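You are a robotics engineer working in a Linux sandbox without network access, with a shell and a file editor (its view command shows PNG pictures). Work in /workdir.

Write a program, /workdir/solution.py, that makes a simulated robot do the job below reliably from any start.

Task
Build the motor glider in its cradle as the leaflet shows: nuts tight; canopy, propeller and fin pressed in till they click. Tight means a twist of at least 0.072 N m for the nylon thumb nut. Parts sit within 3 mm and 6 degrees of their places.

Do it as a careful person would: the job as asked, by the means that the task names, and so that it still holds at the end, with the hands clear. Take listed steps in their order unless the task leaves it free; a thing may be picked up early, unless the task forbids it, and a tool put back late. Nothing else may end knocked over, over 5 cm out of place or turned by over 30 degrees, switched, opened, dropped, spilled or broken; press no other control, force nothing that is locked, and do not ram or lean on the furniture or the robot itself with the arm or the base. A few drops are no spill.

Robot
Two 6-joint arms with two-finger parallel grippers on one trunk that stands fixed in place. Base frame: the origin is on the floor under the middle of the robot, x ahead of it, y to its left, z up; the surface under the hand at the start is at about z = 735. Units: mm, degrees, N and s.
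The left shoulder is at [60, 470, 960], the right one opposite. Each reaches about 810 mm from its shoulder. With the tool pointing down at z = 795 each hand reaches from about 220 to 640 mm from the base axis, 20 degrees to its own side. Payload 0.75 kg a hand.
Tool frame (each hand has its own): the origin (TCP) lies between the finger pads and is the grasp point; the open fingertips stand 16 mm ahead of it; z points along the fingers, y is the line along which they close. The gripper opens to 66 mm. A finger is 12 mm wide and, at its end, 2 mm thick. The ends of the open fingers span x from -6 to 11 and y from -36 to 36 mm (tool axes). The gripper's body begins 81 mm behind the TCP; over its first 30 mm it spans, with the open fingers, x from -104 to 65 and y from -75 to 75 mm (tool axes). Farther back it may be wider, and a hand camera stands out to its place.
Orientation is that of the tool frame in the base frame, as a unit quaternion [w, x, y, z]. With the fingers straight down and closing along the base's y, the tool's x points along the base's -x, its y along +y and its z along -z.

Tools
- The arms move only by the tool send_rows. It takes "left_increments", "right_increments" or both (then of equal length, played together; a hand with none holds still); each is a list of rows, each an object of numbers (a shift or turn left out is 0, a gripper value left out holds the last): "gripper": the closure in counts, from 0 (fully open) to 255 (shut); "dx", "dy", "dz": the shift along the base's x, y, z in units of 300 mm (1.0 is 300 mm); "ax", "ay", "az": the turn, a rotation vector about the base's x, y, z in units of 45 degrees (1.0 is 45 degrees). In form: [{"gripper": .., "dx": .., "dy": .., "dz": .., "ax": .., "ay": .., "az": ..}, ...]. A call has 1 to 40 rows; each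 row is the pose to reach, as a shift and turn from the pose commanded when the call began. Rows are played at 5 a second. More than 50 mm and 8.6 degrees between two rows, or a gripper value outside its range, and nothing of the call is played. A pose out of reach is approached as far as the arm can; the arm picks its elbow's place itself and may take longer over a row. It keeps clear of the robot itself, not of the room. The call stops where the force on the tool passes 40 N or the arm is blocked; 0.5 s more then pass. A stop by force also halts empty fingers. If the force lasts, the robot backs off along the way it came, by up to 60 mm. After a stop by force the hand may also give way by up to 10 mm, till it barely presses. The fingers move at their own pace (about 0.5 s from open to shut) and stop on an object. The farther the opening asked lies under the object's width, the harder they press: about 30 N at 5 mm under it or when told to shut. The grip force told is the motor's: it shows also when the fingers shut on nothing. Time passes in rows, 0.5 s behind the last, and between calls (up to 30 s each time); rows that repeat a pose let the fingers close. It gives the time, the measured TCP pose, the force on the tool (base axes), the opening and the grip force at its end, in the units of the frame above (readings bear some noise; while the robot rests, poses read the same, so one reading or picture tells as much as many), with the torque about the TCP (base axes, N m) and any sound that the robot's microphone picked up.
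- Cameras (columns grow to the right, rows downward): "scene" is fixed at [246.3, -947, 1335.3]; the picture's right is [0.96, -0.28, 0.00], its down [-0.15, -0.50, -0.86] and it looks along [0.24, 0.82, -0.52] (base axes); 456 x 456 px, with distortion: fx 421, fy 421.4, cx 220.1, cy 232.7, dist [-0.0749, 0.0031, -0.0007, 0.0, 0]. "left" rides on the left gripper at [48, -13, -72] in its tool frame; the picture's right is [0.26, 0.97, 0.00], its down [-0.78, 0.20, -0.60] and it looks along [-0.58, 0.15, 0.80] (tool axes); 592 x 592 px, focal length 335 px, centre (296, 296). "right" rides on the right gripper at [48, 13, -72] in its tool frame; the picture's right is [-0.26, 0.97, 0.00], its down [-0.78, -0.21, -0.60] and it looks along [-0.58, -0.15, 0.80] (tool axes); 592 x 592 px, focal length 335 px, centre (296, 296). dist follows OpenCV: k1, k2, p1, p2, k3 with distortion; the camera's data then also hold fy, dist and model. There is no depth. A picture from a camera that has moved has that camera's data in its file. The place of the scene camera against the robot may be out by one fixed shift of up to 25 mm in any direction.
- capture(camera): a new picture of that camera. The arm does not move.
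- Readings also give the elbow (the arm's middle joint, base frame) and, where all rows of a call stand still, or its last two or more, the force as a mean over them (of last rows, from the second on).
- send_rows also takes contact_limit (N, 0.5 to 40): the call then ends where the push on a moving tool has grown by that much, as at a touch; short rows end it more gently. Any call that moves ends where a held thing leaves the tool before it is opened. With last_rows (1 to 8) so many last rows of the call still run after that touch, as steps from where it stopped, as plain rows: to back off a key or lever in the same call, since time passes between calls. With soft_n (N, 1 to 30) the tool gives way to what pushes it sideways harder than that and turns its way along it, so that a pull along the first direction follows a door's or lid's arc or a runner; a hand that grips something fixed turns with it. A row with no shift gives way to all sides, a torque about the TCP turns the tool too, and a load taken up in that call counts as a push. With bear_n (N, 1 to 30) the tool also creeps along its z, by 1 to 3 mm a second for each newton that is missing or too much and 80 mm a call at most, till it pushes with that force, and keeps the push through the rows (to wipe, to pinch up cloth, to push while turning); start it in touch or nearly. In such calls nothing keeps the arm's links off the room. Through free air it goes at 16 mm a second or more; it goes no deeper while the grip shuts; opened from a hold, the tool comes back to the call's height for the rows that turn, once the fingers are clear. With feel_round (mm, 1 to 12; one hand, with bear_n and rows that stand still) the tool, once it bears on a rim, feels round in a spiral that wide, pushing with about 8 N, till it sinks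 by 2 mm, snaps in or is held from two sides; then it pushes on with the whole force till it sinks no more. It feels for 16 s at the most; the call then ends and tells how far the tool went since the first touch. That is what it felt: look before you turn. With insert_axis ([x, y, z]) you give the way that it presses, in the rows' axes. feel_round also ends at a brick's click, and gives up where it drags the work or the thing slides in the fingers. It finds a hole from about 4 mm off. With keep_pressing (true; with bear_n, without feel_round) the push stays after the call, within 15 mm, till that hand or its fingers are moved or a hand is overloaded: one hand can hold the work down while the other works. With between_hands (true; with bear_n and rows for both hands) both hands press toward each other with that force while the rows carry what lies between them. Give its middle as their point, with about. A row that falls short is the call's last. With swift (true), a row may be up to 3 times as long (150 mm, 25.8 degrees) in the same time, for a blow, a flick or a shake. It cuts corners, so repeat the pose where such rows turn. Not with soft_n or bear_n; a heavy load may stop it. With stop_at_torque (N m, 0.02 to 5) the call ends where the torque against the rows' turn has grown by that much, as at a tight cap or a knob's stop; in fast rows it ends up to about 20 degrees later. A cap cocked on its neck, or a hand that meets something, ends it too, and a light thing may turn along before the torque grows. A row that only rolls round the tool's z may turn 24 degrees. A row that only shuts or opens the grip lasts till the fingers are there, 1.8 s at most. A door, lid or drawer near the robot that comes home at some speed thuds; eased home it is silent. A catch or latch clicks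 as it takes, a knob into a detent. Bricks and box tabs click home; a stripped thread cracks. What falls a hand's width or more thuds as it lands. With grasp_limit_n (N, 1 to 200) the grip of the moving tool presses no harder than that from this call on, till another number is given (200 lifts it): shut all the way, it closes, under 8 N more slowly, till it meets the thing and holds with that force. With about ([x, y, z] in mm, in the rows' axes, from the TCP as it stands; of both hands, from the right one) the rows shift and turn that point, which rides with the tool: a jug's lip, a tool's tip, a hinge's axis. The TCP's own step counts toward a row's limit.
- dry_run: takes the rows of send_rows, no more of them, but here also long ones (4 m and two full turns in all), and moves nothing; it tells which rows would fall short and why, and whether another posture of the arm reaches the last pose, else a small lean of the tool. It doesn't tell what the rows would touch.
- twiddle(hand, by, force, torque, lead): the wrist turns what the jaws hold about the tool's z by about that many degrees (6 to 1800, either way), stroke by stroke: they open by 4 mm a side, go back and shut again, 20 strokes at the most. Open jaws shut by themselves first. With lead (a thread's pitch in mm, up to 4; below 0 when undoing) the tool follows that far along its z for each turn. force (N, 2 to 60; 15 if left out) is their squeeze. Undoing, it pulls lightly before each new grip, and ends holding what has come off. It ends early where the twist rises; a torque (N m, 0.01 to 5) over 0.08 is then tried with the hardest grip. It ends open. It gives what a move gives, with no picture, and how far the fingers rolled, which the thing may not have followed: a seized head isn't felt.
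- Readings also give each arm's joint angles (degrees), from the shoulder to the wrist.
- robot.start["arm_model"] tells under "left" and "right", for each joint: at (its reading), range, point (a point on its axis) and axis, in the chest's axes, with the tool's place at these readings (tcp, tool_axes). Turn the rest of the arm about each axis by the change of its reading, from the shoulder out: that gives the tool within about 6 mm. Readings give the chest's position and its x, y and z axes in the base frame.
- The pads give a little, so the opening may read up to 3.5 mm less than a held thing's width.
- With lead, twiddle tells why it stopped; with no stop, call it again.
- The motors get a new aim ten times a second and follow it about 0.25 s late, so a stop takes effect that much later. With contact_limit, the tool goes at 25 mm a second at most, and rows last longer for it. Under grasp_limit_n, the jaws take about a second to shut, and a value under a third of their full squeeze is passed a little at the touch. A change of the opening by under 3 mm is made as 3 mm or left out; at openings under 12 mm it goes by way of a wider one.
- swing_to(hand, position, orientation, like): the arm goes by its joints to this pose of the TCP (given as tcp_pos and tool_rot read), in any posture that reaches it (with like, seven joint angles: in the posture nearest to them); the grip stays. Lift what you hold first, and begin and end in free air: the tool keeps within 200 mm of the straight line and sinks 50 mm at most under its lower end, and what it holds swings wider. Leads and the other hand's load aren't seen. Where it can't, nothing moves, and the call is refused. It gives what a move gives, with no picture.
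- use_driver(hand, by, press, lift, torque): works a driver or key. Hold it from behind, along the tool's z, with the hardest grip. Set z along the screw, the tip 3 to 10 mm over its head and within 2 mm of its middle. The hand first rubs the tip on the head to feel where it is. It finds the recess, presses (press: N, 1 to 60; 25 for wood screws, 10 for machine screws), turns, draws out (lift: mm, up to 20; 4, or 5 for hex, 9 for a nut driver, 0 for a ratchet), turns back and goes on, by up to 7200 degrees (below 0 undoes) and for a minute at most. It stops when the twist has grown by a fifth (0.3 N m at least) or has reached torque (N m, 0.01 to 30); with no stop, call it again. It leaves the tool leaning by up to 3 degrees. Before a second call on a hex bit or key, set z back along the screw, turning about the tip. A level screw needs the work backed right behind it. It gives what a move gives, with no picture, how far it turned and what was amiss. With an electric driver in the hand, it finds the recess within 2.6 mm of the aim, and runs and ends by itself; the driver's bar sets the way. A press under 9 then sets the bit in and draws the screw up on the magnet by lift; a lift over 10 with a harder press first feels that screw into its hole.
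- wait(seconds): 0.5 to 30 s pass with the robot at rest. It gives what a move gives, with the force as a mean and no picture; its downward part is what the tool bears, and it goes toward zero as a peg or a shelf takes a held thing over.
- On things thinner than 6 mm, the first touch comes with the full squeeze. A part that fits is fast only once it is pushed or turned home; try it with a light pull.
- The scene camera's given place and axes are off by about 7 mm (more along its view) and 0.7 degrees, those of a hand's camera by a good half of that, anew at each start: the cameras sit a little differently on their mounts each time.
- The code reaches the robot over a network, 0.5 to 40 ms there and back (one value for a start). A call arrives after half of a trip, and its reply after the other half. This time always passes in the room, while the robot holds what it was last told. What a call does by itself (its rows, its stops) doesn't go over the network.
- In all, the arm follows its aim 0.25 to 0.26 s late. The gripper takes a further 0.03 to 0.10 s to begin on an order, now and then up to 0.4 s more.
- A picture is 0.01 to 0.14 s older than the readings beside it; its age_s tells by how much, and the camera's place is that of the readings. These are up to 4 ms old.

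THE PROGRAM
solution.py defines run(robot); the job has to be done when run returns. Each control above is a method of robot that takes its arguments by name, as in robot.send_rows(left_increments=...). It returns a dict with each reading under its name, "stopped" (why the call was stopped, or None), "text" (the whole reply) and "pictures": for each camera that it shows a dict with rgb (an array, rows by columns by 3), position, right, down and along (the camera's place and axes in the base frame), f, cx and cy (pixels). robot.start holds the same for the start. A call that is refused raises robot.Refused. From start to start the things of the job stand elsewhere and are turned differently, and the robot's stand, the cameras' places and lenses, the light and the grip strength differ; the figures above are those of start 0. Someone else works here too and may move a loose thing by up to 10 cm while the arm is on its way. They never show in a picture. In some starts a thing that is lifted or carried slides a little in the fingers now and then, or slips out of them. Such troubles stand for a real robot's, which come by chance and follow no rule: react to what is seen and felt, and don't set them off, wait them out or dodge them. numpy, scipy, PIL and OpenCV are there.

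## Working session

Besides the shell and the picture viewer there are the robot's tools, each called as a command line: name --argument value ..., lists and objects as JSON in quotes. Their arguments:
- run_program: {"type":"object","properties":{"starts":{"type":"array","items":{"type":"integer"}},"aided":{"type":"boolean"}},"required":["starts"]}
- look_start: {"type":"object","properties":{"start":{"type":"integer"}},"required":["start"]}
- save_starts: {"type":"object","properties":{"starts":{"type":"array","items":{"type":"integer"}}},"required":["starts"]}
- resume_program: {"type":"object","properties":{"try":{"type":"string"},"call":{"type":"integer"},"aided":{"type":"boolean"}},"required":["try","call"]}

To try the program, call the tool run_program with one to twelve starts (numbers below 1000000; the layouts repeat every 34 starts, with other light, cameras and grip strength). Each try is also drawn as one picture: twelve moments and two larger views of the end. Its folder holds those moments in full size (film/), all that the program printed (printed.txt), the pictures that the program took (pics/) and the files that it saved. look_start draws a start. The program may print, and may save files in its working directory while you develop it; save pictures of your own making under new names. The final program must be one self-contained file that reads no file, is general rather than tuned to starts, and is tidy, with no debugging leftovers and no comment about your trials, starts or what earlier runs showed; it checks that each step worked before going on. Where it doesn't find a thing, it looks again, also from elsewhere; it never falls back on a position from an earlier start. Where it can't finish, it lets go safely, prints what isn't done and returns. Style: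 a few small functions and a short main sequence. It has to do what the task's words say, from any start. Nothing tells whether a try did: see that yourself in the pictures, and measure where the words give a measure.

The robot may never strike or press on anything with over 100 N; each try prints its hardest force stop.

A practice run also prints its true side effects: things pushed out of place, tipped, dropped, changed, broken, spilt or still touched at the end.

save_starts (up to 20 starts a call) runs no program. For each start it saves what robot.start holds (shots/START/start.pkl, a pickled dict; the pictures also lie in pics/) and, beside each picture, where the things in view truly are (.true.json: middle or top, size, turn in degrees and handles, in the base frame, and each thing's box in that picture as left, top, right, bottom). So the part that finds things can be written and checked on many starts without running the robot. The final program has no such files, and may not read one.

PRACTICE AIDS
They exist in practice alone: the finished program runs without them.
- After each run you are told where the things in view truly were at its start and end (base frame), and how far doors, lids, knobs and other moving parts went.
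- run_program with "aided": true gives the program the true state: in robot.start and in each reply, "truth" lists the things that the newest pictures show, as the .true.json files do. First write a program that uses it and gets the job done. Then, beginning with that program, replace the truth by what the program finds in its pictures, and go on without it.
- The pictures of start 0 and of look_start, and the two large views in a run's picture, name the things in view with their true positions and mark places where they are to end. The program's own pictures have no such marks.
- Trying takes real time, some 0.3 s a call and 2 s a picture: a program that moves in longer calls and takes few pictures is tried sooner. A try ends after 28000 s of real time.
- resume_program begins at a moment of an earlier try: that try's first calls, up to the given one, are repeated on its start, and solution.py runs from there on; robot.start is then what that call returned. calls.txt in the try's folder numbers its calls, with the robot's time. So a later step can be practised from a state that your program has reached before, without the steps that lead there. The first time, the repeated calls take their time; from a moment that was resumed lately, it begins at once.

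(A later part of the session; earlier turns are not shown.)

```bash
cd /workdir; ls; wc -l src/*; cat src/a_geom.py src/b_model.py
```

```text
dev
final.py
pics
runs
shots
solution.py
src
src_bak1
src_bak2
src_bak3
src_bak4
src_bak5
src_bak6
src_bak7
start0
   207 src/a_geom.py
   105 src/b_model.py
   254 src/c_view.py
   275 src/d_arm.py
    88 src/e_kit.py
   179 src/f_plan.py
   325 src/g_find.py
   367 src/h_job.py
   141 src/i_main.py
  1941 total
"""Builds the motor glider in its cradle.

All places are in the board's frame: the origin is the middle of the board's top, x points away from the robot, y toward
the glider's nose and z up. Units are mm, degrees and N. The hand cameras find their own place from the board's grid,
which calibrates each arm as it works; parts are measured by fitting their outlines to the pictures.
"""
import collections
import contextlib
import functools
import itertools
import re

import cv2
import numpy as np
from numpy.linalg import inv, norm
from scipy.spatial import ConvexHull

X, Y, Z = np.eye(3)
HOOKS = []  #DEV
def note(*a): [h(*a) for h in HOOKS]  #DEV


class Trouble(Exception):
    """A step did not work out."""


# ---------------------------------------------------------------- geometry

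def rot(vector):
    """Rotation matrix of a rotation vector in degrees."""
    return cv2.Rodrigues(np.radians(np.asarray(vector, float)))[0]


def rotvec(matrix):
    return np.degrees(cv2.Rodrigues(np.ascontiguousarray(matrix[:3, :3]))[0].ravel())


def pose(place=(0, 0, 0), turn=(0, 0, 0)):
    """4 x 4 pose from a place and a rotation vector or matrix."""
    result = np.eye(4)
    result[:3, :3] = turn if np.ndim(turn) == 2 else rot(turn)
    result[:3, 3] = place
    return result


def apply(frame, points):
    return np.asarray(points, float) @ frame[:3, :3].T + frame[:3, 3]


def moved(frame, step, about=None):
    """The frame shifted by step[:3] and turned by step[3:] (if given) about a point, both in the outer axes."""
    about = frame[:3, 3] if about is None else np.asarray(about, float)
    turn = rot(step[3:]) if len(step) > 3 else np.eye(3)
    return pose(about + step[:3] + turn @ (frame[:3, 3] - about), turn @ frame[:3, :3])


def between(start, end, about=None):
    """The step with which moved() takes start to end."""
    about = start[:3, 3] if about is None else np.asarray(about, float)
    change = end @ inv(start)
    return np.r_[apply(change, about) - about, rotvec(change)]


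def unit(vectors):
    return vectors / np.maximum(norm(vectors, axis=-1, keepdims=True), 1e-12)


def heading(frame):
    return np.degrees(np.arctan2(frame[1, 0], frame[0, 0]))


def angle(a, b):
    return np.degrees(np.arccos(np.clip(unit(a) @ unit(b), -1, 1)))


class Solid:
    """A convex body. Its tint tells how its colour stands out from what is round it (None: its outline isn't used)."""

    def __init__(self, points, tint=None):
        hull = ConvexHull(np.asarray(points, float))
        normals = hull.equations[:, :3]
        pairs = [(i, j) for i, row in enumerate(hull.neighbors) for j in row if j > i and normals[i] @ normals[j] < 0.999999]
        self.tint = tint
        self.points = hull.points[hull.vertices]
        self.faces = hull.points[hull.simplices]
        walls = np.c_[np.r_[np.eye(3), -np.eye(3)], np.r_[-hull.max_bound, hull.min_bound]]
        self.planes = np.unique(np.r_[hull.equations, walls].round(5), axis=0)
        self.ends = np.array([hull.points[np.intersect1d(*hull.simplices[list(pair)])] for pair in pairs])
        self.sides = normals[np.array(pairs)]
        self.middle = (self.points.min(0) + self.points.max(0)) / 2
        self.radius = norm(self.points - self.middle, axis=1).max()

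    def hit(self, eye, rays):
        """How far along each unit ray from the eye the body begins (inf where the ray misses it)."""
        result = np.full(len(rays), np.inf)
        near = norm(np.cross(rays, self.middle - eye), axis=1) < self.radius
        slope = rays[near] @ self.planes[:, :3].T + 1e-12
        reach = -(self.planes[:, :3] @ eye + self.planes[:, 3]) / slope
        enter, leave = np.where(slope < 0, reach, 0).max(1), np.where(slope > 0, reach, np.inf).min(1)
        result[near] = np.where(enter < leave, enter, np.inf)
        return result

    def distance(self, points):
        """A lower bound of each point's distance from the body, negative inside."""
        return (points @ self.planes[:, :3].T + self.planes[:, 3]).max(1)

    def outline(self, eye):
        """The edges that bound the body as seen from the eye, each running with the body on its left."""
        facing = np.einsum('ijk,ik->ij', self.sides, eye - self.ends[:, 0]) > 0
        ends = self.ends[facing[:, 0] != facing[:, 1]]
        left = np.cross(ends[:, 1] - ends[:, 0], self.points.mean(0) - ends[:, 0])
        return np.where((np.sum(left * (eye - ends[:, 0]), 1) > 0)[:, None, None], ends, ends[:, ::-1])


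class Mark:
    """A flat patch on a surface; its corners run anticlockwise as seen from outside.

    Where it is the top of a wall (1) or the mouth of a pocket (-1), only edges that hide their wall are used.
    """

    def __init__(self, corners, tint, sides=None, wall=0):
        corners = np.asarray(corners, float)
        self.corners, self.tint, self.sides, self.wall = corners, tint, sides, wall
        self.normal = unit(np.cross(corners, np.roll(corners, -1, 0)).sum(0))
        self.ends = np.stack([corners, np.roll(corners, -1, 0)], 1)[slice(None) if sides is None else list(sides)]

    def at(self, frame):
        return Mark(apply(frame, self.corners), self.tint, self.sides, self.wall)

    def outline(self, eye):
        sights, walls = unit(eye - self.ends.mean(1)), unit(np.cross(self.ends[:, 1] - self.ends[:, 0], self.normal))
        return self.ends[(sights @ self.normal > 0.15) & (self.wall * np.sum(sights * walls, 1) < 0.04)]


class Shape:
    """Solids and marks in one frame."""

    def __init__(self, solids, marks=()):
        self.solids, self.marks = list(solids), list(marks)
        self.points = np.vstack([solid.points for solid in self.solids])
        self.low, self.high = self.points.min(0), self.points.max(0)
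        self.middle = (self.low + self.high) / 2

    def at(self, frame):
        return Shape([Solid(apply(frame, solid.points), solid.tint) for solid in self.solids], [mark.at(frame) for mark in self.marks])

    def cloud(self, spacing):
        """Points all over the solids' surfaces."""
        patches = [self.points]
        for face in np.vstack([solid.faces for solid in self.solids]):
            count = int(norm(face - np.roll(face, 1, 0), axis=1).max() / spacing) + 1
            a, b = np.triu_indices(count + 1)
            patches.append(np.c_[a, b - a, count - b] @ face / count)
        points = np.vstack(patches)
        return np.r_[self.points, points[np.unique((points / spacing).round(), axis=0, return_index=True)[1]]]

    def distance(self, points, slack):
        """The least room between the shape and points with a slack round each; more than 25 mm is told as 25."""
        near = np.all((points > self.low - 30) & (points < self.high + 30), 1)
        points, slack = points[near], slack[near]
        return min((solid.distance(points) - slack).min(initial=25.0) for solid in self.solids) if near.any() else 25.0


def spread(*deviations):
    return np.diag(np.square(np.array(deviations, float)))


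def turned(covariance, frame):
    """A covariance of steps along the frame's own axes, for steps along the outer ones."""
    axes = np.kron(np.eye(2), frame[:3, :3])
    return axes @ covariance @ axes.T


def corners(xs, ys, zs):
    return np.array(list(itertools.product(xs, ys, zs)), float)


def bevelled(length, width, height, bevel):
    """Corners of a box that stands on the origin, with its edges cut back."""
    half = np.array([length, width, height]) / 2
    return np.vstack([corners(*[(-s, s) for s in half - bevel * (1 - axis)]) for axis in np.eye(3)]) + half * Z


def ring(radius, x, y, z, count=20):
    turns = np.arange(count) * 2 * np.pi / count
    return np.c_[x + radius * np.cos(turns), y + radius * np.sin(turns), np.full(count, z)]


def rectangle(x, y, z, size_x, size_y):
    return np.array([(-1, -1, 0), (1, -1, 0), (1, 1, 0), (-1, 1, 0)]) * (size_x / 2, size_y / 2, 0) + (x, y, z)


def mirrored(points, axis):
    points = np.asarray(points, float)
    return np.vstack([points, points * (1 - 2 * axis)])


def lathe(profile, count):
    """Points of a body turned about y, from (y, radius) pairs."""
    return np.vstack([ring(radius, 0, 0, y, count) for y, radius in profile])[:, [0, 2, 1]]


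def oval(y, half_width, low, high, roundness, turns):
    """A cross-section between a box (roundness 0) and an ellipse (1), at the given angles."""
    sides = np.c_[np.cos(np.radians(turns)), np.sin(np.radians(turns))].round(9)
    across, up = (np.sign(sides) * np.abs(sides) ** roundness).T
    return np.c_[half_width * across, np.full(len(up), y), (high + low + (high - low) * up) / 2]
from a_geom import *  #DEV


# ---------------------------------------------------------------- the kit and the hand
# Each part is drawn as it sits in the finished glider: y toward the nose, z up.

DARK, WHITE, PALE = (-0.33, -0.33, -0.33), (0.8, 0.3, -0.1), (1.0, 0.0, -0.6)
RED, YELLOW, BLUE, ORANGE = (1.0, -0.7, -0.5), (0.6, 0.4, -1.0), (0.9, -3.0, 1.9), (1.0, -0.2, -0.8)
BOARD_HALF, BOARD_THICKNESS = np.array([195.0, 450.0]), 12.0
GRID = (np.array([-172.27, -123.05, -73.89, -24.84, 24.79, 73.93, 123.11, 172.23]),
        np.array([-422.16, -372.39, -322.61, -272.72, -223.09, -174.15, -124.38, -74.62, -24.89,
                  24.98, 74.73, 124.45, 174.16, 223.79, 272.82, 322.55, 372.27, 422.07]))
DECK, STUDS = 64.0, (50.0, 6.0)
PINCH = np.array([4.2, 0.0, 14.6])


def cylinder(radius, y, low, high, tint=None, count=10):
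    return Solid(np.r_[ring(radius, 0, y, low, count), ring(radius, 0, y, high, count)], tint)


def fuselage_shape():
    stations = [(170, 22, 38), (-20, 22.1, 38), (-142.4, 11.1, 44), (-207, 9.1, 46)]
    sections = [np.r_[corners((-w, w), [y], (DECK, keel + 8)), corners((8 - w, w - 8), [y], [keel])] for y, w, keel in stations]
    turns = np.arange(0, 360, 22.5)
    nose = np.r_[oval(170, 21.1, 37, 71.3, 0.35, turns), oval(185, 20.2, 37.2, 72.7, 0.8, turns), oval(200, 13.5, 42.5, 69.5, 1, turns)]
    saddle = np.r_[corners((-22, 22), (76.6, -22), [DECK]), corners((-20, 20), (76.6, -5), [80])]
    solids = [Solid(np.r_[a, b]) for a, b in zip(sections, sections[1:])] + [Solid(nose, RED), Solid(saddle)]
    solids += [cylinder(2, y, 80, 100) for y in STUDS] + [cylinder(2, y, DECK, 68) for y in (-153, -199)]
    rear = [(side * w, y, DECK) for side in (-1, 1) for y, w, _ in stations[1:][::-side]]
    marks = [Mark(rectangle(0, 123.5, DECK, 44.1, 93), WHITE, (1, 3), 1), Mark(rear, WHITE, range(5), 1), Mark(rectangle(0, 160, DECK, 40, 20), WHITE, [2])]
    pockets = [(136, 17, 45), (96, 15, 23), (-39, 11.9, 22.9), (-71, 11.9, 22.9), (-176, 5.6, 26.8)]
    marks += [Mark(rectangle(0, y, DECK, width, length), DARK, wall=-1) for y, width, length in pockets]
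    return Shape(solids, marks + [Mark(oval(200, 3.2, 52.8, 59.2, 1, -turns), (-1.0, 0.5, 0.5))])


def blocks(*ranges):
    return Shape([Solid(corners(*block)) for block in ranges])


def canopy_shape():
    arches = [(46, 20.7, 10.4), (33.3, 21.5, 18.9), (5.7, 21.5, 25.3), (-25.4, 21.5, 24.3), (-46, 21.2, 18)]
    return Shape([Solid(np.vstack([oval(y, w, -h, h, 0.75, np.arange(0, 181, 15)) for y, w, h in arches]), DARK)])


def propeller_shape():
    blade = np.array([(x, 6.1 + side * sweep + skin, side * chord) for x, sweep, chord in ((12, -1.9, 3.8), (29, -1.7, 5.6), (53, -0.25, 2.2))
                      for side in (-1, 1) for skin in (-0.5, 0.5)])
    spinner = lathe([(0, 13), (16.3, 13), (24, 10.7), (30.1, 6.1), (33, 1.5)], 16)
    return Shape([Solid(spinner, WHITE), Solid(lathe([(0, 2), (-9, 2), (-12, 0.8)], 8)), Solid(blade, DARK), Solid(blade * (-1, 1, -1), DARK)])


def tailplane_shape():
    outline = mirrored([(12, 30.1), (79.7, 8.1), (85.9, -2.1), (85.9, -23.9), (77.5, -29)], X[:2])
    marks = [Mark(rectangle(0, 0, 5, 5.6, 26.8), DARK), Mark(rectangle(0, -8, 5, 124.2, 34), (0.0, 0.6, 0.4), (1, 3))]
    return Shape([Solid([(x, y, z) for x, y in outline for z in (0, 5)], PALE)], marks + [Mark(ring(2.25, 0, y, 5, 10), DARK) for y in (-23, 23)])


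def fin_shape():
    outline = [(29.7, 16), (-5.4, 77.9), (-12.1, 83.7), (-29.8, 83.7), (-36, 77.6), (-31.9, 16)]
    return Shape([Solid([(x, y, z) for y, z in outline for x in (-2.5, 2.5)], RED), Solid(corners((-2.5, 2.5), (-13, 13), (0, 16)), RED)])


def wing_shape():
    half = np.array([(16, 40.1, 2.2), (16, 33.8, 7.5), (16, 16.6, 9.5), (16, -38.2, 1.2), (16, 32.3, 0),
                     (218.7, 32.8, 15.5), (218.7, 28.5, 19.7), (218.7, 16.7, 21), (218.7, -21, 14.8), (218.7, 27.4, 14.9),
                     (231, 27.2, 16.8), (231, 15.7, 18.4), (231, -11.1, 14.6)])
    marks = [Mark(ring(2.4, 0, y, 9, 10), DARK) for y in (-22, 22)] + [Mark([(-7, 30, 9), (7, 30, 9), (0, 38, 9)], RED)]
    return Shape([Solid(corners((-16, 16), (-38, 40), (0, 9)), PALE), Solid(half, PALE), Solid(half * (-1, 1, 1), PALE)], marks)


def servo_shape():
    return Shape([Solid(bevelled(11, 22, 20, 1.3), BLUE), cylinder(4.5, -5, 20, 24), Solid(corners((-9, 9), (-7.2, -2.8), (24.3, 25.7)), WHITE)])


def nut_shape():
    body = np.vstack([ring(radius, 0, 0, z, 22)[:, [1, 0, 2]] for radius, z in ((6.7, 0), (7.75, 1), (7.75, 11), (6.7, 12))])
    return Shape([Solid(body, ORANGE)], [Mark(ring(2.2, 0, 0, z, 10)[::way], (-1.0, 0.0, 0.3)) for z, way in ((12, 1), (0, -1))])


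GROUND = blocks(((-250, 500), (-800, 800), (-60, -BOARD_THICKNESS)), ((-195, 195), (-450, 450), (-BOARD_THICKNESS, 0)))
BEAM = blocks(((-100, 188), (-700, 700), (750, 837)))
STANDS = blocks(((-19, 49), (135, 155), (0, 56)), ((-19, 49), (-10, 10), (0, 56)), ((-5, 35), (-205, -185), (0, 46)),
                ((-5, 35), (-220, -208), (0, 59)), ((-15, 19), (369, 389), (0, 10)), ((89, 111), (-400, -370), (0, 10)),
                ((-29, -21), (-301, -269), (0, 10)), ((61, 69), (-301, -269), (0, 10)), ((-142, -88), (-18, 18), (0, 12)))
FUSELAGE, WING = fuselage_shape(), wing_shape()
FUSELAGE_HOME, WING_HOME = pose((15, 0, 0)), pose((-114, 0, 12), (0, 0, 90))
MAT = Mark(rectangle(0, 0, 0, 384, 894), (-1.0, -0.1, 0.9))
FINGER = (np.array([(-0.8, 0, 15), (-0.8, 1.6, 15), (9.2, 0, 14.3), (9.2, 1.6, 14.3),
                    (-19.1, 5, -36.9), (-19.1, 25.2, -36.9), (20, 5, -39.6), (20, 25.2, -39.6)]),
          np.r_[corners((-21, 19), (5, 26), [-33]), corners((-27, 25), (5, 27), (-41, -55)), corners((-22, 19), (6, 27), [-81])])
PALM = Shape(blocks(((-24, 24), (-75, 75), (-115, -81)), ((24, 50), (-24, 24), (-100, -86)), ((-106, -24), (-26, 26), (-150, -100)),
                    ((-32, 32), (-36, 36), (-230, -115))).solids
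             + [Solid([(x, y, z) for x, z in ((56, -72), (67, -83), (57, -95), (45, -84)) for y in (-26, 26)])])
FINGER_CLOUD, PALM_CLOUD = np.r_[Shape([Solid(FINGER[0])]).cloud(2.5), Shape([Solid(FINGER[1])]).cloud(6)], PALM.cloud(8)


def fingers(gap):
    return Shape([Solid((piece + gap / 2 * Y) * (1, side, 1), tint) for side in (-1, 1) for piece, tint in zip(FINGER, (DARK, None))])


@functools.lru_cache(64)
def hand_cloud(gap):
    """Points over the hand in the tool's frame, and the room that each needs beyond the fingertips'."""
    points = np.r_[mirrored(FINGER_CLOUD + gap / 2 * Y, Y), PALM_CLOUD]
    return points, np.clip(-points[:, 2] / 20, 0, 5)
```

```bash
cd /workdir; cat src/c_view.py src/d_arm.py
```

```text
from b_model import *  #DEV


# ---------------------------------------------------------------- pictures

def quality(fit):
    """The share of a fitted outline that lies on edges of the picture."""
    return fit[2] / (fit[3] + 10)


class Patch:
    """A patch of a picture, to be matched with silhouettes; what is hidden doesn't count against them."""

    def __init__(self, hull, hidden):
        margin = int(np.ptp(hull, axis=0).max() / 2) + 8
        self.corner, (width, height) = hull.min(0).astype(int) - margin, np.ptp(hull, axis=0).astype(int) + 2 * margin
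        self.mask = np.zeros((height, width), 'u1')
        self.mask = self.drawn(hull)
        outside = np.pad(hidden, margin, constant_values=True)[self.corner[1] + margin:, self.corner[0] + margin:]
        self.open = ~outside[:height, :width] | self.mask
        self.centre = self.centre_of(self.mask)

    def drawn(self, pixels):
        hull = cv2.convexHull(np.clip((pixels - self.corner) * 8, -1e5, 1e5).round().astype('i4'))
        return cv2.fillConvexPoly(np.zeros(self.mask.shape, 'u1'), hull, 1, shift=3) > 0

    def centre_of(self, mask):
        moments = cv2.moments(mask.view('u1'))
        return self.corner + np.array([moments['m10'], moments['m01']]) / max(moments['m00'], 1)

    def match(self, pixels):
        """How well the hull of some pixels covers the patch, the share of it that is in sight, and how far it lies off."""
        whole = self.drawn(pixels)
        seen = whole & self.open
        return np.sum(seen & self.mask) / np.sum(seen | self.mask), seen.sum() / max(whole.sum(), 1), self.centre_of(seen) - self.centre


class View:
    """A picture with the pose of its camera and the things that may hide others in it."""

    def __init__(self, picture, camera):
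        self.rgb = cv2.GaussianBlur(picture['rgb'].astype('f4'), (0, 0), 0.7)
        self.focal, self.centre = picture['f'], np.array([picture['cx'], picture['cy']]) - 0.5
        self.size = self.rgb.shape[0]
        self.camera, self.hand = camera, None

    @staticmethod
    def planned(camera):
        """A blank view, to work out what a hand's camera would see."""
        return View(dict(rgb=np.zeros((592, 1, 3)), f=335, cx=296, cy=296), camera)

    def project(self, points):
        local = apply(inv(self.camera), points)
        return local[..., :2] / np.maximum(local[..., 2:], 1.0) * self.focal + self.centre

    def rays(self, pixels):
        return unit(np.c_[(pixels - self.centre) / self.focal, np.ones(len(pixels))]) @ self.camera[:3, :3].T

    def on_level(self, pixels, height):
        rays = self.rays(np.atleast_2d(pixels))
        return self.camera[:3, 3] + rays * ((height - self.camera[2, 3]) / np.minimum(rays[:, 2:], -1e-3))

    def inside(self, pixels, margin):
        return np.all((pixels > margin) & (pixels < self.size - 1 - margin), -1)

    def colours(self, pixels):
        return cv2.remap(self.rgb, pixels.astype('f4'), None, cv2.INTER_LINEAR, borderMode=cv2.BORDER_REPLICATE)

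    def depths(self, pixels, shape, frame):
        """For each solid of the shape, how far away it is behind each pixel."""
        eye, rays = apply(inv(frame), self.camera[:3, 3]), self.rays(pixels) @ frame[:3, :3]
        return np.array([solid.hit(eye, rays) for solid in shape.solids])

    def across(self, points, tangents):
        """Pixels of edge points, and the unit steps in the picture that lead outward across the edge."""
        pixels = self.project(points)
        along = unit(self.project(points + 0.1 * tangents) - pixels)
        return pixels, np.c_[-along[:, 1], along[:, 0]]

    def samples(self, shape, frame, others, spacing=4.0):
        """Points on the shape's edges that are in plain sight, in its own frame, with their tangents and tints."""
        eye, found = apply(inv(frame), self.camera[:3, 3]), [np.zeros((0, 11))]
        for index, item in enumerate(shape.solids + shape.marks):
            for a, b in item.outline(eye) if item.tint is not None else ():
                count = int(min(norm(np.subtract(*self.project(apply(frame, (a, b))))) / spacing + 0.6, 150))
                shares = (np.arange(count)[:, None] + 0.5) / max(count, 1)
                found.append(np.c_[a + shares * (b - a), np.tile(np.r_[unit(b - a), item.tint, index, norm(b - a)], (count, 1))])
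        found = np.vstack(found)
        found = found[self.inside(self.project(apply(frame, found[:, :3])), 4) & (apply(inv(self.camera) @ frame, found[:, :3])[:, 2] > 5)]
        pixels, outward = self.across(apply(frame, found[:, :3]), found[:, 3:6] @ frame[:3, :3].T)
        away, owner = norm(found[:, :3] - eye, axis=1), found[:, 9].astype(int)
        keep = self.depths(pixels, shape, frame).min(0) > away - 1.5
        beyond = self.depths(pixels + 2 * outward, shape, frame)
        for index, solid in enumerate(shape.solids):
            alike = [i for i, other in enumerate(shape.solids) if other.tint == solid.tint or other.tint is None]
            keep &= (owner != index) | np.isinf(beyond[alike].min(0))
        for (other, place), side in itertools.product(others, (-3, 3)):
            keep &= self.depths(pixels + side * outward, other, place).min(0) > away - 0.5
        return found[keep, :3], found[keep, 3:6], found[keep, 6:9]

    def edges(self, pixels, outward, tints, reach):
        """Along each outward step, where the best edge of the right tint lies (nan where there is none)."""
        steps, along = np.arange(-reach - 3, reach + 3.1, 0.5), outward[:, ::-1] * (1, -1)
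        lines = pixels[:, None] + steps[:, None] * outward[:, None]
        colours = sum(self.colours(lines + side * along[:, None]) for side in (-1.2, 0, 1.2)) / 3
        logs = np.log(colours + 12)
        contrast = np.einsum('ijk,ik->ij', logs[:, 2:-10] - logs[:, 10:-2], tints)
        slope = norm(colours[:, 6:-4] - colours[:, 4:-6], axis=2)
        before, here, after = slope[:, :-2], slope[:, 1:-1], slope[:, 2:]
        offsets = steps[6:-6]
        score = np.where((here >= before) & (here > after) & (here > 4) & (contrast > 0.1), np.minimum(contrast, 0.7), 0)
        score *= np.exp(-(offsets / reach) ** 2)
        rows, best = np.arange(len(pixels)), score.argmax(1)
        before, here, after = before[rows, best], here[rows, best], after[rows, best]
        exact = offsets[best] + 0.25 * (after - before) / np.maximum(2 * here - before - after, 1e-6)
        return np.where(score[rows, best] > 0, exact, np.nan)

    def contrasts(self, shape, frame, shifts):
        """How well the shape's outline stands out with the shape shifted along its own axes by each of these."""
        points, tangents, tints = self.samples(shape, frame, ())
        if len(points) < 6:
            return np.zeros(len(shifts))
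        _, outward = self.across(apply(frame, points), tangents @ frame[:3, :3].T)
        pixels = self.project(apply(frame, points + shifts[:, None]))
        inner, outer = [np.log(self.colours(pixels + side * outward) + 12) for side in (-4, 4)]
        return np.clip(np.sum((inner - outer) * tints, 2), 0, 0.5).mean(1)

    def fit(self, shape, frame, doubt, others=(), reaches=(8, 4, 2), about=None):
        """Moves a shape from a guessed pose until its edges lie on the picture's.

        doubt is the guess's covariance for a step about the given point. Returns the pose, its covariance, the number
        of edge points that agree and the number that should be in sight.
        """
        about, guess = frame[:3, 3] if about is None else about, frame
        prior = weight = inv(doubt)
        agree = np.zeros(0, bool)
        for reach in reaches:
            points, tangents, tints = self.samples(shape, frame, others)
            if len(points) < 6:
                return guess, doubt, 0, len(points)
            pixels, outward = self.across(apply(frame, points), tangents @ frame[:3, :3].T)
            offsets = self.edges(pixels, outward, tints, reach)
            seen = np.isfinite(offsets)
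            targets = pixels + outward * np.nan_to_num(offsets)[:, None]
            for scale in np.maximum(reach * np.array([1, 0.5, 0.35, 0.25]), 0.6):
                world, done = apply(frame, points), between(guess, frame, about)
                pixels, local = self.project(world), apply(inv(self.camera), world)
                miss = np.sum((pixels - targets) * outward, 1)
                pull = np.c_[outward, -np.sum(outward * local[:, :2], 1) / local[:, 2]] * self.focal / local[:, 2:] @ self.camera[:3, :3].T
                slopes = np.c_[pull, np.radians(np.cross(world - about - done[:3], pull))]
                trust = seen / (1 + (miss / scale) ** 2) ** 2 / max(reach / 2, 1) ** 2
                weight = slopes.T @ (slopes * trust[:, None]) + prior
                frame = moved(frame, -np.linalg.solve(weight, slopes.T @ (trust * miss) + prior @ done), about + done[:3])
            agree = seen & (np.abs(miss) < 1.2)
        return frame, inv(weight), int(agree.sum()), len(agree)

    def seek(self, shape, frames, shifts):
        """Of some poses, each shifted by each of some steps, the one at which the shape's outline stands out best."""
        scores = np.array([self.contrasts(shape, frame, shifts @ frame[:3, :3]) for frame in frames])
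        best, shift = np.unravel_index(scores.argmax(), scores.shape)
        return moved(frames[best], shifts[shift])

    def cover(self, things):
        """The pixels behind which these things lie, with a margin."""
        coarse = np.argwhere(np.ones((self.size // 4,) * 2))[:, ::-1] * 4 + 1.5
        hit = np.any([np.isfinite(self.depths(coarse, *thing).min(0)) for thing in things], 0).reshape(self.size // 4, -1)
        return cv2.dilate(np.kron(hit, np.ones((4, 4), 'u1')), np.ones((5, 5), 'u1')) > 0

    def patches(self, shade, blocked, bridge):
        """Outlines of compact patches in a map, bridging gaps that wide, each cut out at the level where its border is sharpest."""
        shade, found, kept = cv2.morphologyEx(np.where(blocked, 0, shade), cv2.MORPH_CLOSE, cv2.getStructuringElement(2, (bridge, bridge))), [], []
        slope = np.hypot(*np.gradient(shade)) * (cv2.dilate(blocked.astype('u1'), np.ones((3, 3), 'u1')) == 0)
        for level in np.arange(0.2, 2.2, 0.1):
            for border in cv2.findContours((shade > level).astype('u1'), cv2.RETR_LIST, cv2.CHAIN_APPROX_NONE)[0]:
                hull = cv2.convexHull(border)[:, 0].astype('f4')
                if -cv2.contourArea(border, True) > max(40, 0.6 * cv2.contourArea(hull)):
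                    found.append((slope[border[:, 0, 1], border[:, 0, 0]].mean(), hull))
        for sharpness, hull in sorted(found, key=lambda entry: -entry[0]):
            if sharpness > 0.03 and all(cv2.intersectConvexConvex(hull, other)[0] < 0.6 * max(map(cv2.contourArea, (hull, other))) for other in kept):
                kept.append(hull)
        return kept

    def board_mask(self):
        red, green, blue = np.moveaxis(cv2.GaussianBlur(self.rgb, (0, 0), 1.0) + 2, 2, 0)
        return (blue > 1.25 * red) & (blue < 3.4 * red) & (green > 1.1 * red) & (blue > 1.08 * green) & (blue < 1.85 * green) & (blue > 40)

    def grid_lines(self):
        """Pixels on the middle of the board's thin pale lines, and the lines' directions there."""
        mask = cv2.erode(self.board_mask().astype('u1'), np.ones((9, 9), 'u1')) > 0
        if mask.sum() < 500:
            return np.zeros((0, 2)), np.zeros((0, 2))
        smooth = cv2.GaussianBlur(np.log(self.rgb[..., 0] + self.rgb[..., 1] + 10), (0, 0), 1.2)
        dx, dy = cv2.Sobel(smooth, -1, 1, 0) / 8, cv2.Sobel(smooth, -1, 0, 1) / 8
        xx, xy, yy = [cv2.GaussianBlur(cv2.Sobel(a, -1, i, 1 - i) / 8, (0, 0), 0.6) for a, i in ((dx, 1), (dx, 0), (dy, 0))]
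        strength = np.hypot((xx - yy) / 2, xy)
        crest = np.maximum(strength - (xx + yy) / 2, 0) * mask
        cos2, sin2, total = [cv2.GaussianBlur(a * crest, (0, 0), 3) for a in ((yy - xx) / 2, -xy, strength)]
        nx, ny = np.cos(np.arctan2(sin2, cos2) / 2), np.sin(np.arctan2(sin2, cos2) / 2)
        bend = xx * nx * nx + 2 * xy * nx * ny + yy * ny * ny
        shift = -(dx * nx + dy * ny) / np.minimum(bend, -1e-6)
        on = mask & (bend < -3.5 * np.median(np.abs(bend[mask]))) & (np.abs(shift) < 0.55) & (np.hypot(cos2, sin2) > 0.7 * total)
        _, labels, boxes, _ = cv2.connectedComponentsWithStats(cv2.dilate(on.astype('u1'), np.ones((3, 3), 'u1')))
        on &= (np.hypot(boxes[:, 2], boxes[:, 3]) > 14)[labels]
        return np.argwhere(on)[:, ::-1] + shift[on][:, None] * np.c_[nx[on], ny[on]], np.c_[-ny[on], nx[on]]

    def find_board(self, landmarks, doubt, hand):
        """Corrects a camera pose that is far off by the outlines of the board and the big things on it.

        Returns the pose's covariance, or None where they don't fit.
        """
        sparse = np.argwhere(np.ones((self.size // 10,) * 2))[:, ::-1] * 10
        sparse = sparse[(self.rays(sparse)[:, 2] < -0.4) & (self.rgb[sparse[:, 1], sparse[:, 0]].max(1) > 60)]
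        votes, spots = np.where(self.board_mask()[sparse[:, 1], sparse[:, 0]], 1, -0.5), self.on_level(sparse, 0)
        shifts, eye, tries = np.arange(-250, 251, 5), self.camera[:3, 3], []
        for turn in range(-12, 13, 4):
            turned_spots = (spots - eye) @ rot(turn * Z).T + eye
            on_x, on_y = [1.0 * (np.abs(turned_spots[:, i] + shifts[:, None]) < BOARD_HALF[i]) for i in (0, 1)]
            scores = on_x * votes @ on_y.T
            i, j = np.unravel_index(scores.argmax(), scores.shape)
            tries.append((scores[i, j], np.array([shifts[i], shifts[j], 0, 0, 0, turn])))
        fits, step = [], max(tries, key=lambda entry: entry[0])[1]
        below = apply(inv(moved(self.camera, step)), np.r_[eye[:2] + step[:2], 0])
        for tilt in ((0, 0), (3, 3), (3, -3), (-3, 3), (-3, -3)):
            camera = moved(self.camera, step)
            camera = moved(camera, np.r_[0, 0, 0, tilt, 0], apply(camera, below))
            frame, sure, agree, expected = self.fit(landmarks, self.camera @ inv(camera), doubt, [hand], (32, 20, 12, 6, 3, 2), eye)
            fits.append((agree, expected, frame, sure))
        agree, expected, frame, sure = max(fits, key=lambda entry: entry[0])
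        self.camera = inv(frame) @ self.camera
        return 4 * sure + spread(1, 1, 1, 0.2, 0.2, 0.2) if agree > max(150, 0.7 * expected) else None

    def fit_grid(self, doubt):
        """Refines the camera's pose from the grid; returns the weight of that measurement, or None if there is none."""
        pixels, directions = self.grid_lines()
        steep = self.rays(pixels)[:, 2] < -0.3
        pixels, directions, guess = pixels[steep], directions[steep], self.camera
        if len(pixels) < 100:
            return None
        planes = unit(np.cross(self.rays(pixels), self.rays(pixels + directions)))
        axes = (np.abs(planes[:, 1]) < np.abs(planes[:, 0])).astype(int)
        straight = np.abs(planes[np.arange(len(axes)), axes]) < 0.12
        pixels, along = pixels[straight], np.eye(3)[axes[straight]]
< truncated lines 243-258 >
...------------------------------------------------ the arms

UPPER_ARM, FOREARM, HAND = np.array([59.55, 0.0, 300.0]), 300.0, 199.8
LOWEST, HIGHEST = np.array([-120, -90, 18, -150, 12, -166]), np.array([120, 66, 160, 150, 120, 166])
STICTION = np.array([0.23, 0.42, 0.3, 0.07, 0.07, 0.07])
STIFFNESS = np.radians([43, 265, 227, 78, 37, 10.4]) * 1000
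SCATTER = spread(0.8, 0.8, 0.8, 0.25, 0.25, 0.25)


def tool_for(joints):
    """The tool's pose, from the shoulder."""
    upper = rot(joints[0] * Z) @ rot(joints[1] * Y)
    fore = upper @ rot(joints[2] * Y)
    hand = fore @ rot(joints[3] * Z) @ rot(joints[4] * Y) @ rot(joints[5] * Z)
    return pose(upper @ UPPER_ARM + FOREARM * fore[:, 2] + HAND * hand[:, 2], hand)


def joints_for(tools):
    """Joint angles for one or many tool poses; out of reach the arm is stretched toward them."""
    wrist = tools[..., :3, 3] - HAND * tools[..., :3, 2]
    (x, y, z), far, upper, crook = np.moveaxis(wrist, -1, 0), norm(wrist, axis=-1), norm(UPPER_ARM), np.arctan2(*UPPER_ARM[::2])
    waist = np.arctan2(y, x)
    shoulder = np.arctan2(np.hypot(x, y), z) - np.arccos(np.clip((far ** 2 + upper ** 2 - FOREARM ** 2) / (2 * upper * far), -1, 1)) - crook
    elbow = np.arccos(np.clip((far ** 2 - upper ** 2 - FOREARM ** 2) / (2 * upper * FOREARM), -1, 1)) + crook
    (cw, cp), (sw, sp) = np.cos([waist, shoulder + elbow])[..., None], np.sin([waist, shoulder + elbow])[..., None]
    out, side, up = cw * tools[..., 0, :3] + sw * tools[..., 1, :3], cw * tools[..., 1, :3] - sw * tools[..., 0, :3], tools[..., 2, :3]
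    down, along = cp * out - sp * up, sp * out + cp * up
    return np.degrees(np.stack([waist, shoulder, elbow, np.arctan2(side[..., 2], down[..., 2]), np.arccos(np.clip(along[..., 2], -1, 1)),
                                np.arctan2(along[..., 1], -along[..., 0])], -1))


def strain(joints, slack=0):
    """How awkward a posture is: it grows near the joints' ends and as the arm stretches, and is inf out of reach."""
    spare = np.minimum(joints - LOWEST, HIGHEST - joints).min(-1) + slack
    return np.where(spare > 0, 8 / (np.abs(spare) + 4) + (np.maximum(52 - joints[..., 2], 0) / 12) ** 2, np.inf)


def slopes(function, values, about=None):
    """How the pose that a function gives changes with each of its values."""
    here = function(values)
    return np.array([between(here, function(values + step), about) for step in 0.01 * np.eye(len(values))]).T / 0.01


def subdivided(path, shift=32.0, turn=7.0):
    """A path of joint angles in steps that move the tool by no more than these."""
    result = []
    for start, end in zip(path, path[1:]):
        tools = [tool_for(joints) for joints in np.linspace(start, end, 7)]
        steps = np.array([between(a, b) for a, b in zip(tools, tools[1:])])
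        count = 6 * max(norm(steps[:, :3], axis=1).max() / shift, norm(steps[:, 3:], axis=1).max() / turn)
        result += list(np.linspace(start, end, int(count) + 2)[1:])
    return np.array(result)


def as_rows(steps):
    return [dict(zip(('dx', 'dy', 'dz', 'ax', 'ay', 'az'), step)) for step in (np.array(steps) / (300, 300, 300, 45, 45, 45)).tolist()]


def camera_of(picture):
    return pose(picture['position'], np.array([picture['right'], picture['down'], picture['along']]).T)


class Arm:
    """One arm with its hand and camera. It learns how its readings differ from where the hand truly is."""

    def __init__(self, robot, side):
        self.robot, self.side = robot, side
        self.shoulder = np.add(robot.start['chest position'], robot.start['arm_model'][side]['point'][1])
        self.rest = np.array([-8 if side == 'left' else 8, -8, 95, 0, 85, 0])
        self.errors = np.zeros(24)
        self.error_doubt = spread(40, 40, 8, 0.7, 0.7, 0.7, 0.7, 0.7, 0.7, 3, 3, 3, 1, 1, 1, 0.4, 0.4, 0.4, *np.sqrt(np.diag(SCATTER)))
        self.read(robot.start)
        self.mount = self.nominal_mount = inv(tool_for(self.joints)) @ pose(-self.shoulder) @ camera_of(robot.start['pictures'][side])
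        self.mount_quality, self.looked_from, self.located = 0, self.joints, False
        self.load = self.hold = self.aim = self.mat_colour = None

    def read(self, reply):
        w, *axis = reply[self.side + '_tool_rot']
        turn = 2 * np.degrees(np.arctan2(norm(axis), w)) * unit(np.array(axis))
        self.joints = joints_for(pose(reply[self.side + '_tcp_pos'] - self.shoulder, turn))
        self.gap, self.squeeze = reply[self.side + '_finger_gap'], reply[self.side + '_grip_force']
        self.force, self.moment = np.array(reply[self.side + '_wrist_force']), np.array(reply[self.side + '_moment'])
        self.clicked = bool(re.search('snap|click', str(reply.get('heard'))))
        return reply

    def ends(self, errors):
        """What the errors put before and behind the chain of joints; the last six hold only near the present posture."""
        tip = errors[12:18] + errors[18:]
        return pose(self.shoulder - (520, 0, 747) + errors[:3], errors[3:6]), pose(tip[:3], tip[3:])

    def tool_at(self, joints, errors=None):
        errors = self.errors if errors is None else errors
        base, tip = self.ends(errors)
        return base @ tool_for(joints + errors[6:12]) @ tip

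    def joints_at(self, tools):
        base, tip = self.ends(self.errors)
        return joints_for(inv(base) @ tools @ inv(tip)) - self.errors[6:12]

    @property
    def tool(self):
        return self.tool_at(self.joints)

    @property
    def hand(self):
        return fingers(self.gap), self.tool

    @property
    def parked(self):
        return norm(self.joints - self.rest) < 6

    @property
    def board(self):
        """The board's pose in the robot's base frame."""
        return inv(self.ends(self.errors)[0] @ pose(-self.shoulder))

    def board_moved(self, shift, roughness=1.0):
        """Allows for a move of the board that is known only roughly."""
        levers = np.zeros((24, 3))
        levers[:2, :2], levers[:3, 2], levers[5, 2] = np.eye(2), np.radians(np.cross(Z, self.ends(self.errors)[0][:3, 3])), 1
        self.errors[:3] -= shift
        self.error_doubt = self.error_doubt + levers @ spread(*roughness * np.array([20, 15, 3])) @ levers.T

    # ------------------------------------------------------------ seeing

    def capture(self):
        return self.robot.capture(camera=self.side)['pictures'][self.side]

    def camera_at(self, errors):
        return self.tool_at(self.joints, errors) @ self.mount

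    def look(self, picture=None, landmarks=None):
        """Takes a picture, and improves the arm's calibration by what it shows of the board."""
        picture = picture or self.capture()
        kept = np.r_[np.ones(18), np.full(6, 0.97 * np.exp(-norm(self.joints - self.looked_from) / 40))]
        self.errors, self.error_doubt, self.looked_from = kept * self.errors, np.outer(kept, kept) * self.error_doubt, self.joints
        self.error_doubt[18:, 18:] += (1 - kept[-1] ** 2) * SCATTER
        view, change = View(picture, self.camera_at(self.errors)), slopes(self.camera_at, self.errors)
        doubt = change @ self.error_doubt @ change.T + SCATTER
        if landmarks and (np.diag(doubt)[:3].max() > 7 ** 2 or np.diag(doubt)[3:].max() > 1.5 ** 2):
            doubt = view.find_board(landmarks, doubt, (fingers(self.gap - 6), self.tool))
        weight = view.fit_grid(doubt) if doubt is not None and self.mount_quality else None
        self.located = weight is not None
        if self.located:
            self.mat_colour = np.median(np.log(view.rgb[view.board_mask()] + 8), 0)
            self.calibrate(view.camera, inv(weight) + SCATTER / 100)
        view.camera, view.hand = self.camera_at(self.errors), self.hand
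        return view

    def calibrate(self, camera, doubt):
        """Fits the errors to a pose that the camera is measured to have."""
        before = self.errors
        for _ in range(3):
            change = slopes(self.camera_at, self.errors)
            gain = self.error_doubt @ change.T @ inv(change @ self.error_doubt @ change.T + doubt)
            self.errors = before + gain @ (between(self.camera_at(self.errors), camera) + change @ (self.errors - before))
        self.error_doubt = self.error_doubt - gain @ change @ self.error_doubt
        self.error_doubt = (self.error_doubt + self.error_doubt.T) / 2

    def find_fingers(self, picture):
        """Measures where the camera sits on the hand, unless an earlier picture showed the fingers better."""
        view, shape, shifts, fits = View(picture, self.nominal_mount), fingers(self.gap), corners(*3 * [np.linspace(-9, 9, 13)]), []
        scores = view.contrasts(shape, pose(), shifts)
        for _ in range(6):
            shift = shifts[scores.argmax()]
            scores[norm(shifts - shift, axis=1) < 3] = 0
            fits.append(view.fit(shape, pose(shift), spread(4, 4, 4, 0.4, 0.4, 0.4), reaches=(6, 4, 2)))
        best = max(fits, key=quality)
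        note('fingers', best[2:], between(pose(), best[0]))  #DEV
        if quality(best) > max(0.8, self.mount_quality + 0.02):
            self.mount, self.mount_quality = inv(best[0]) @ self.nominal_mount, quality(best)

    # ------------------------------------------------------------ moving

    def holds(self):
        least = self.width / 4 if self.load.foam else self.width - 4.5
        return self.squeeze > 1 and least < self.gap < self.width + 3

    def rows(self, steps, gap=None, **options):
        """Sends shifts and turns from the pose last commanded, and gives the reason if the call was stopped."""
        rows = as_rows(steps)
        for row, opening in zip(rows, () if gap is None else np.broadcast_to(gap, len(rows))):
            row['gripper'] = int(np.clip((66.2 - opening) / 0.2612, 0, 255)) if opening else 255
        try:
            reply = self.read(self.robot.send_rows(**{self.side + '_increments': rows}, **options))
        except self.robot.Refused as refusal:
            raise Trouble(str(refusal)) from None
        if self.aim is not None:
            self.aim = tool_for(self.joints) if reply['stopped'] else moved(self.aim, steps[-1])
        if self.load is not None and self.load.clicks and self.clicked:
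            self.load.clicked = True
        return reply['stopped'] or ''

    def step(self, steps, gap=None, **options):
        """Plays rows to their end. Foam that gives in the grip is reported as lost; then the rest is sent again."""
        start = tool_for(self.joints) if self.aim is None else self.aim
        stopped = self.rows(steps, gap, **options)
        if 'left the tool' in stopped and (self.load is None or self.holds()):
            rest, row = np.array([between(tool_for(self.joints), moved(start, step)) for step in steps]), int(re.search(r'\d+', stopped)[0])
            done = min(range(max(row - 3, 1), row + 1), key=lambda index: norm(rest[index - 1]))
            if done < len(rest):
                self.step(rest[done:], gap)
        elif stopped and 'reach' not in stopped and 'short' not in stopped:
            raise Trouble(stopped)

    def send(self, aims, gap=None, touching=False):
        """Sends joint angles. In free air the arm is taken to be where it was last sent; in touch its aim is kept track of."""
        start = tool_for(self.joints) if self.aim is None else self.aim
        self.aim = start if touching else None
        self.step([between(start, tool_for(aim)) for aim in aims], gap)

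    def play(self, path, gap=None):
        """Goes through joint angles from where the arm is now, a little ahead of them to overcome friction."""
        lead = STICTION * np.tanh(np.diff(np.vstack([self.joints, path]), axis=0) / 0.1)
        self.send(np.vstack([path + lead, path[-1] + lead[-1], path[-1]]), gap)

    def follow(self, path, gap=None):
        """Goes along a path of any length through free air."""
        path = subdivided([self.joints, *path])
        while len(path):
            turns = [norm(rotvec(tool_for(joints) @ inv(tool_for(self.joints)))) for joints in path[:36]]
            count = int(np.sum(np.maximum.accumulate(turns) < 150))
            self.play(path[:count], gap)
            path = path[count:]
            path = subdivided([self.joints, *path], 40, 8) if len(path) else path

    def glide(self, goal, gap=None):
        """Goes to a tool pose near by on a straight line."""
        start, change = self.tool, between(self.tool, goal)
        count = int(max(norm(change[:3]) / 10, norm(change[3:]) / 5)) + 1
        path = self.joints_at(np.array([moved(start, change * share) for share in np.linspace(0, 1, count + 1)[1:]]))
        path[:, 2] = np.maximum(path[:, 2], 17)
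        self.play(path, gap)

    def close_in(self, goal, straight, way=Z, gap=None):
        """Backs off and comes to a pose, on a straight line for the last stretch.

        The joints always arrive from the same side, so friction shifts them alike each time and a repeat makes up for it.
        """
        axes = self.ends(self.errors)[0][:3, :3]
        step, way = (between(self.tool, goal).reshape(2, 3) @ axes).ravel(), way @ axes
        aside = rot(self.joints[0] * Z) @ (-9, 8, 14) + 8 * (way - way[2] * Z)
        clear, top = max(straight + step[:3] @ way, 0) * way, step + np.r_[straight * way + aside, 0, 0, 0]
        start = np.r_[clear, 0, 0, 0]
        count = int(max(norm((top - start)[:3]) / 20, norm(top[3:]) / 4)) + 2
        rows = [start] * (1 + int(norm(clear) / 10)) if clear.any() else []
        rows = [row * (index + 1) / len(rows) for index, row in enumerate(rows)] + [*np.linspace(start, top, count)[1:], top, top]
        rows += [top - np.r_[share * aside, 0, 0, 0] for share in (0.3, 0.55, 0.8)]
        rows += [step + np.r_[height * way, 0, 0, 0] for height in np.linspace(straight, 0, int(straight / 3) + 2)]
        self.step(rows, gap)

    def miss(self, goal, point):
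        """How far a point that rides with the tool is from its mark at the goal, and how far the tool is turned."""
        return between(goal, self.tool, point)

    def pushing(self, tool, force, point):
        """The joint angles to aim for so that the tool, if it is held up at a pose, pushes with a force at a point."""
        joints = self.joints_at(tool)
        return joints + np.degrees(slopes(self.tool_at, joints, point)[:3].T @ force) / STIFFNESS

    def push(self, goal, force, point, rows=4):
        start, end = self.joints if self.aim is None else joints_for(self.aim), self.pushing(goal, force, point)
        count = max(rows, len(subdivided([start, end], 25, 5)))
        self.send([*np.linspace(start, end, count + 1)[1:], end], touching=True)

    def relax(self):
        """Takes back whatever the arm aims beyond where it is."""
        if self.aim is not None:
            self.send(subdivided([joints_for(self.aim), self.joints], 15, 3))

    def grip(self, gap, force=200):
        self.step([np.zeros(6)], gap, grasp_limit_n=force)
```

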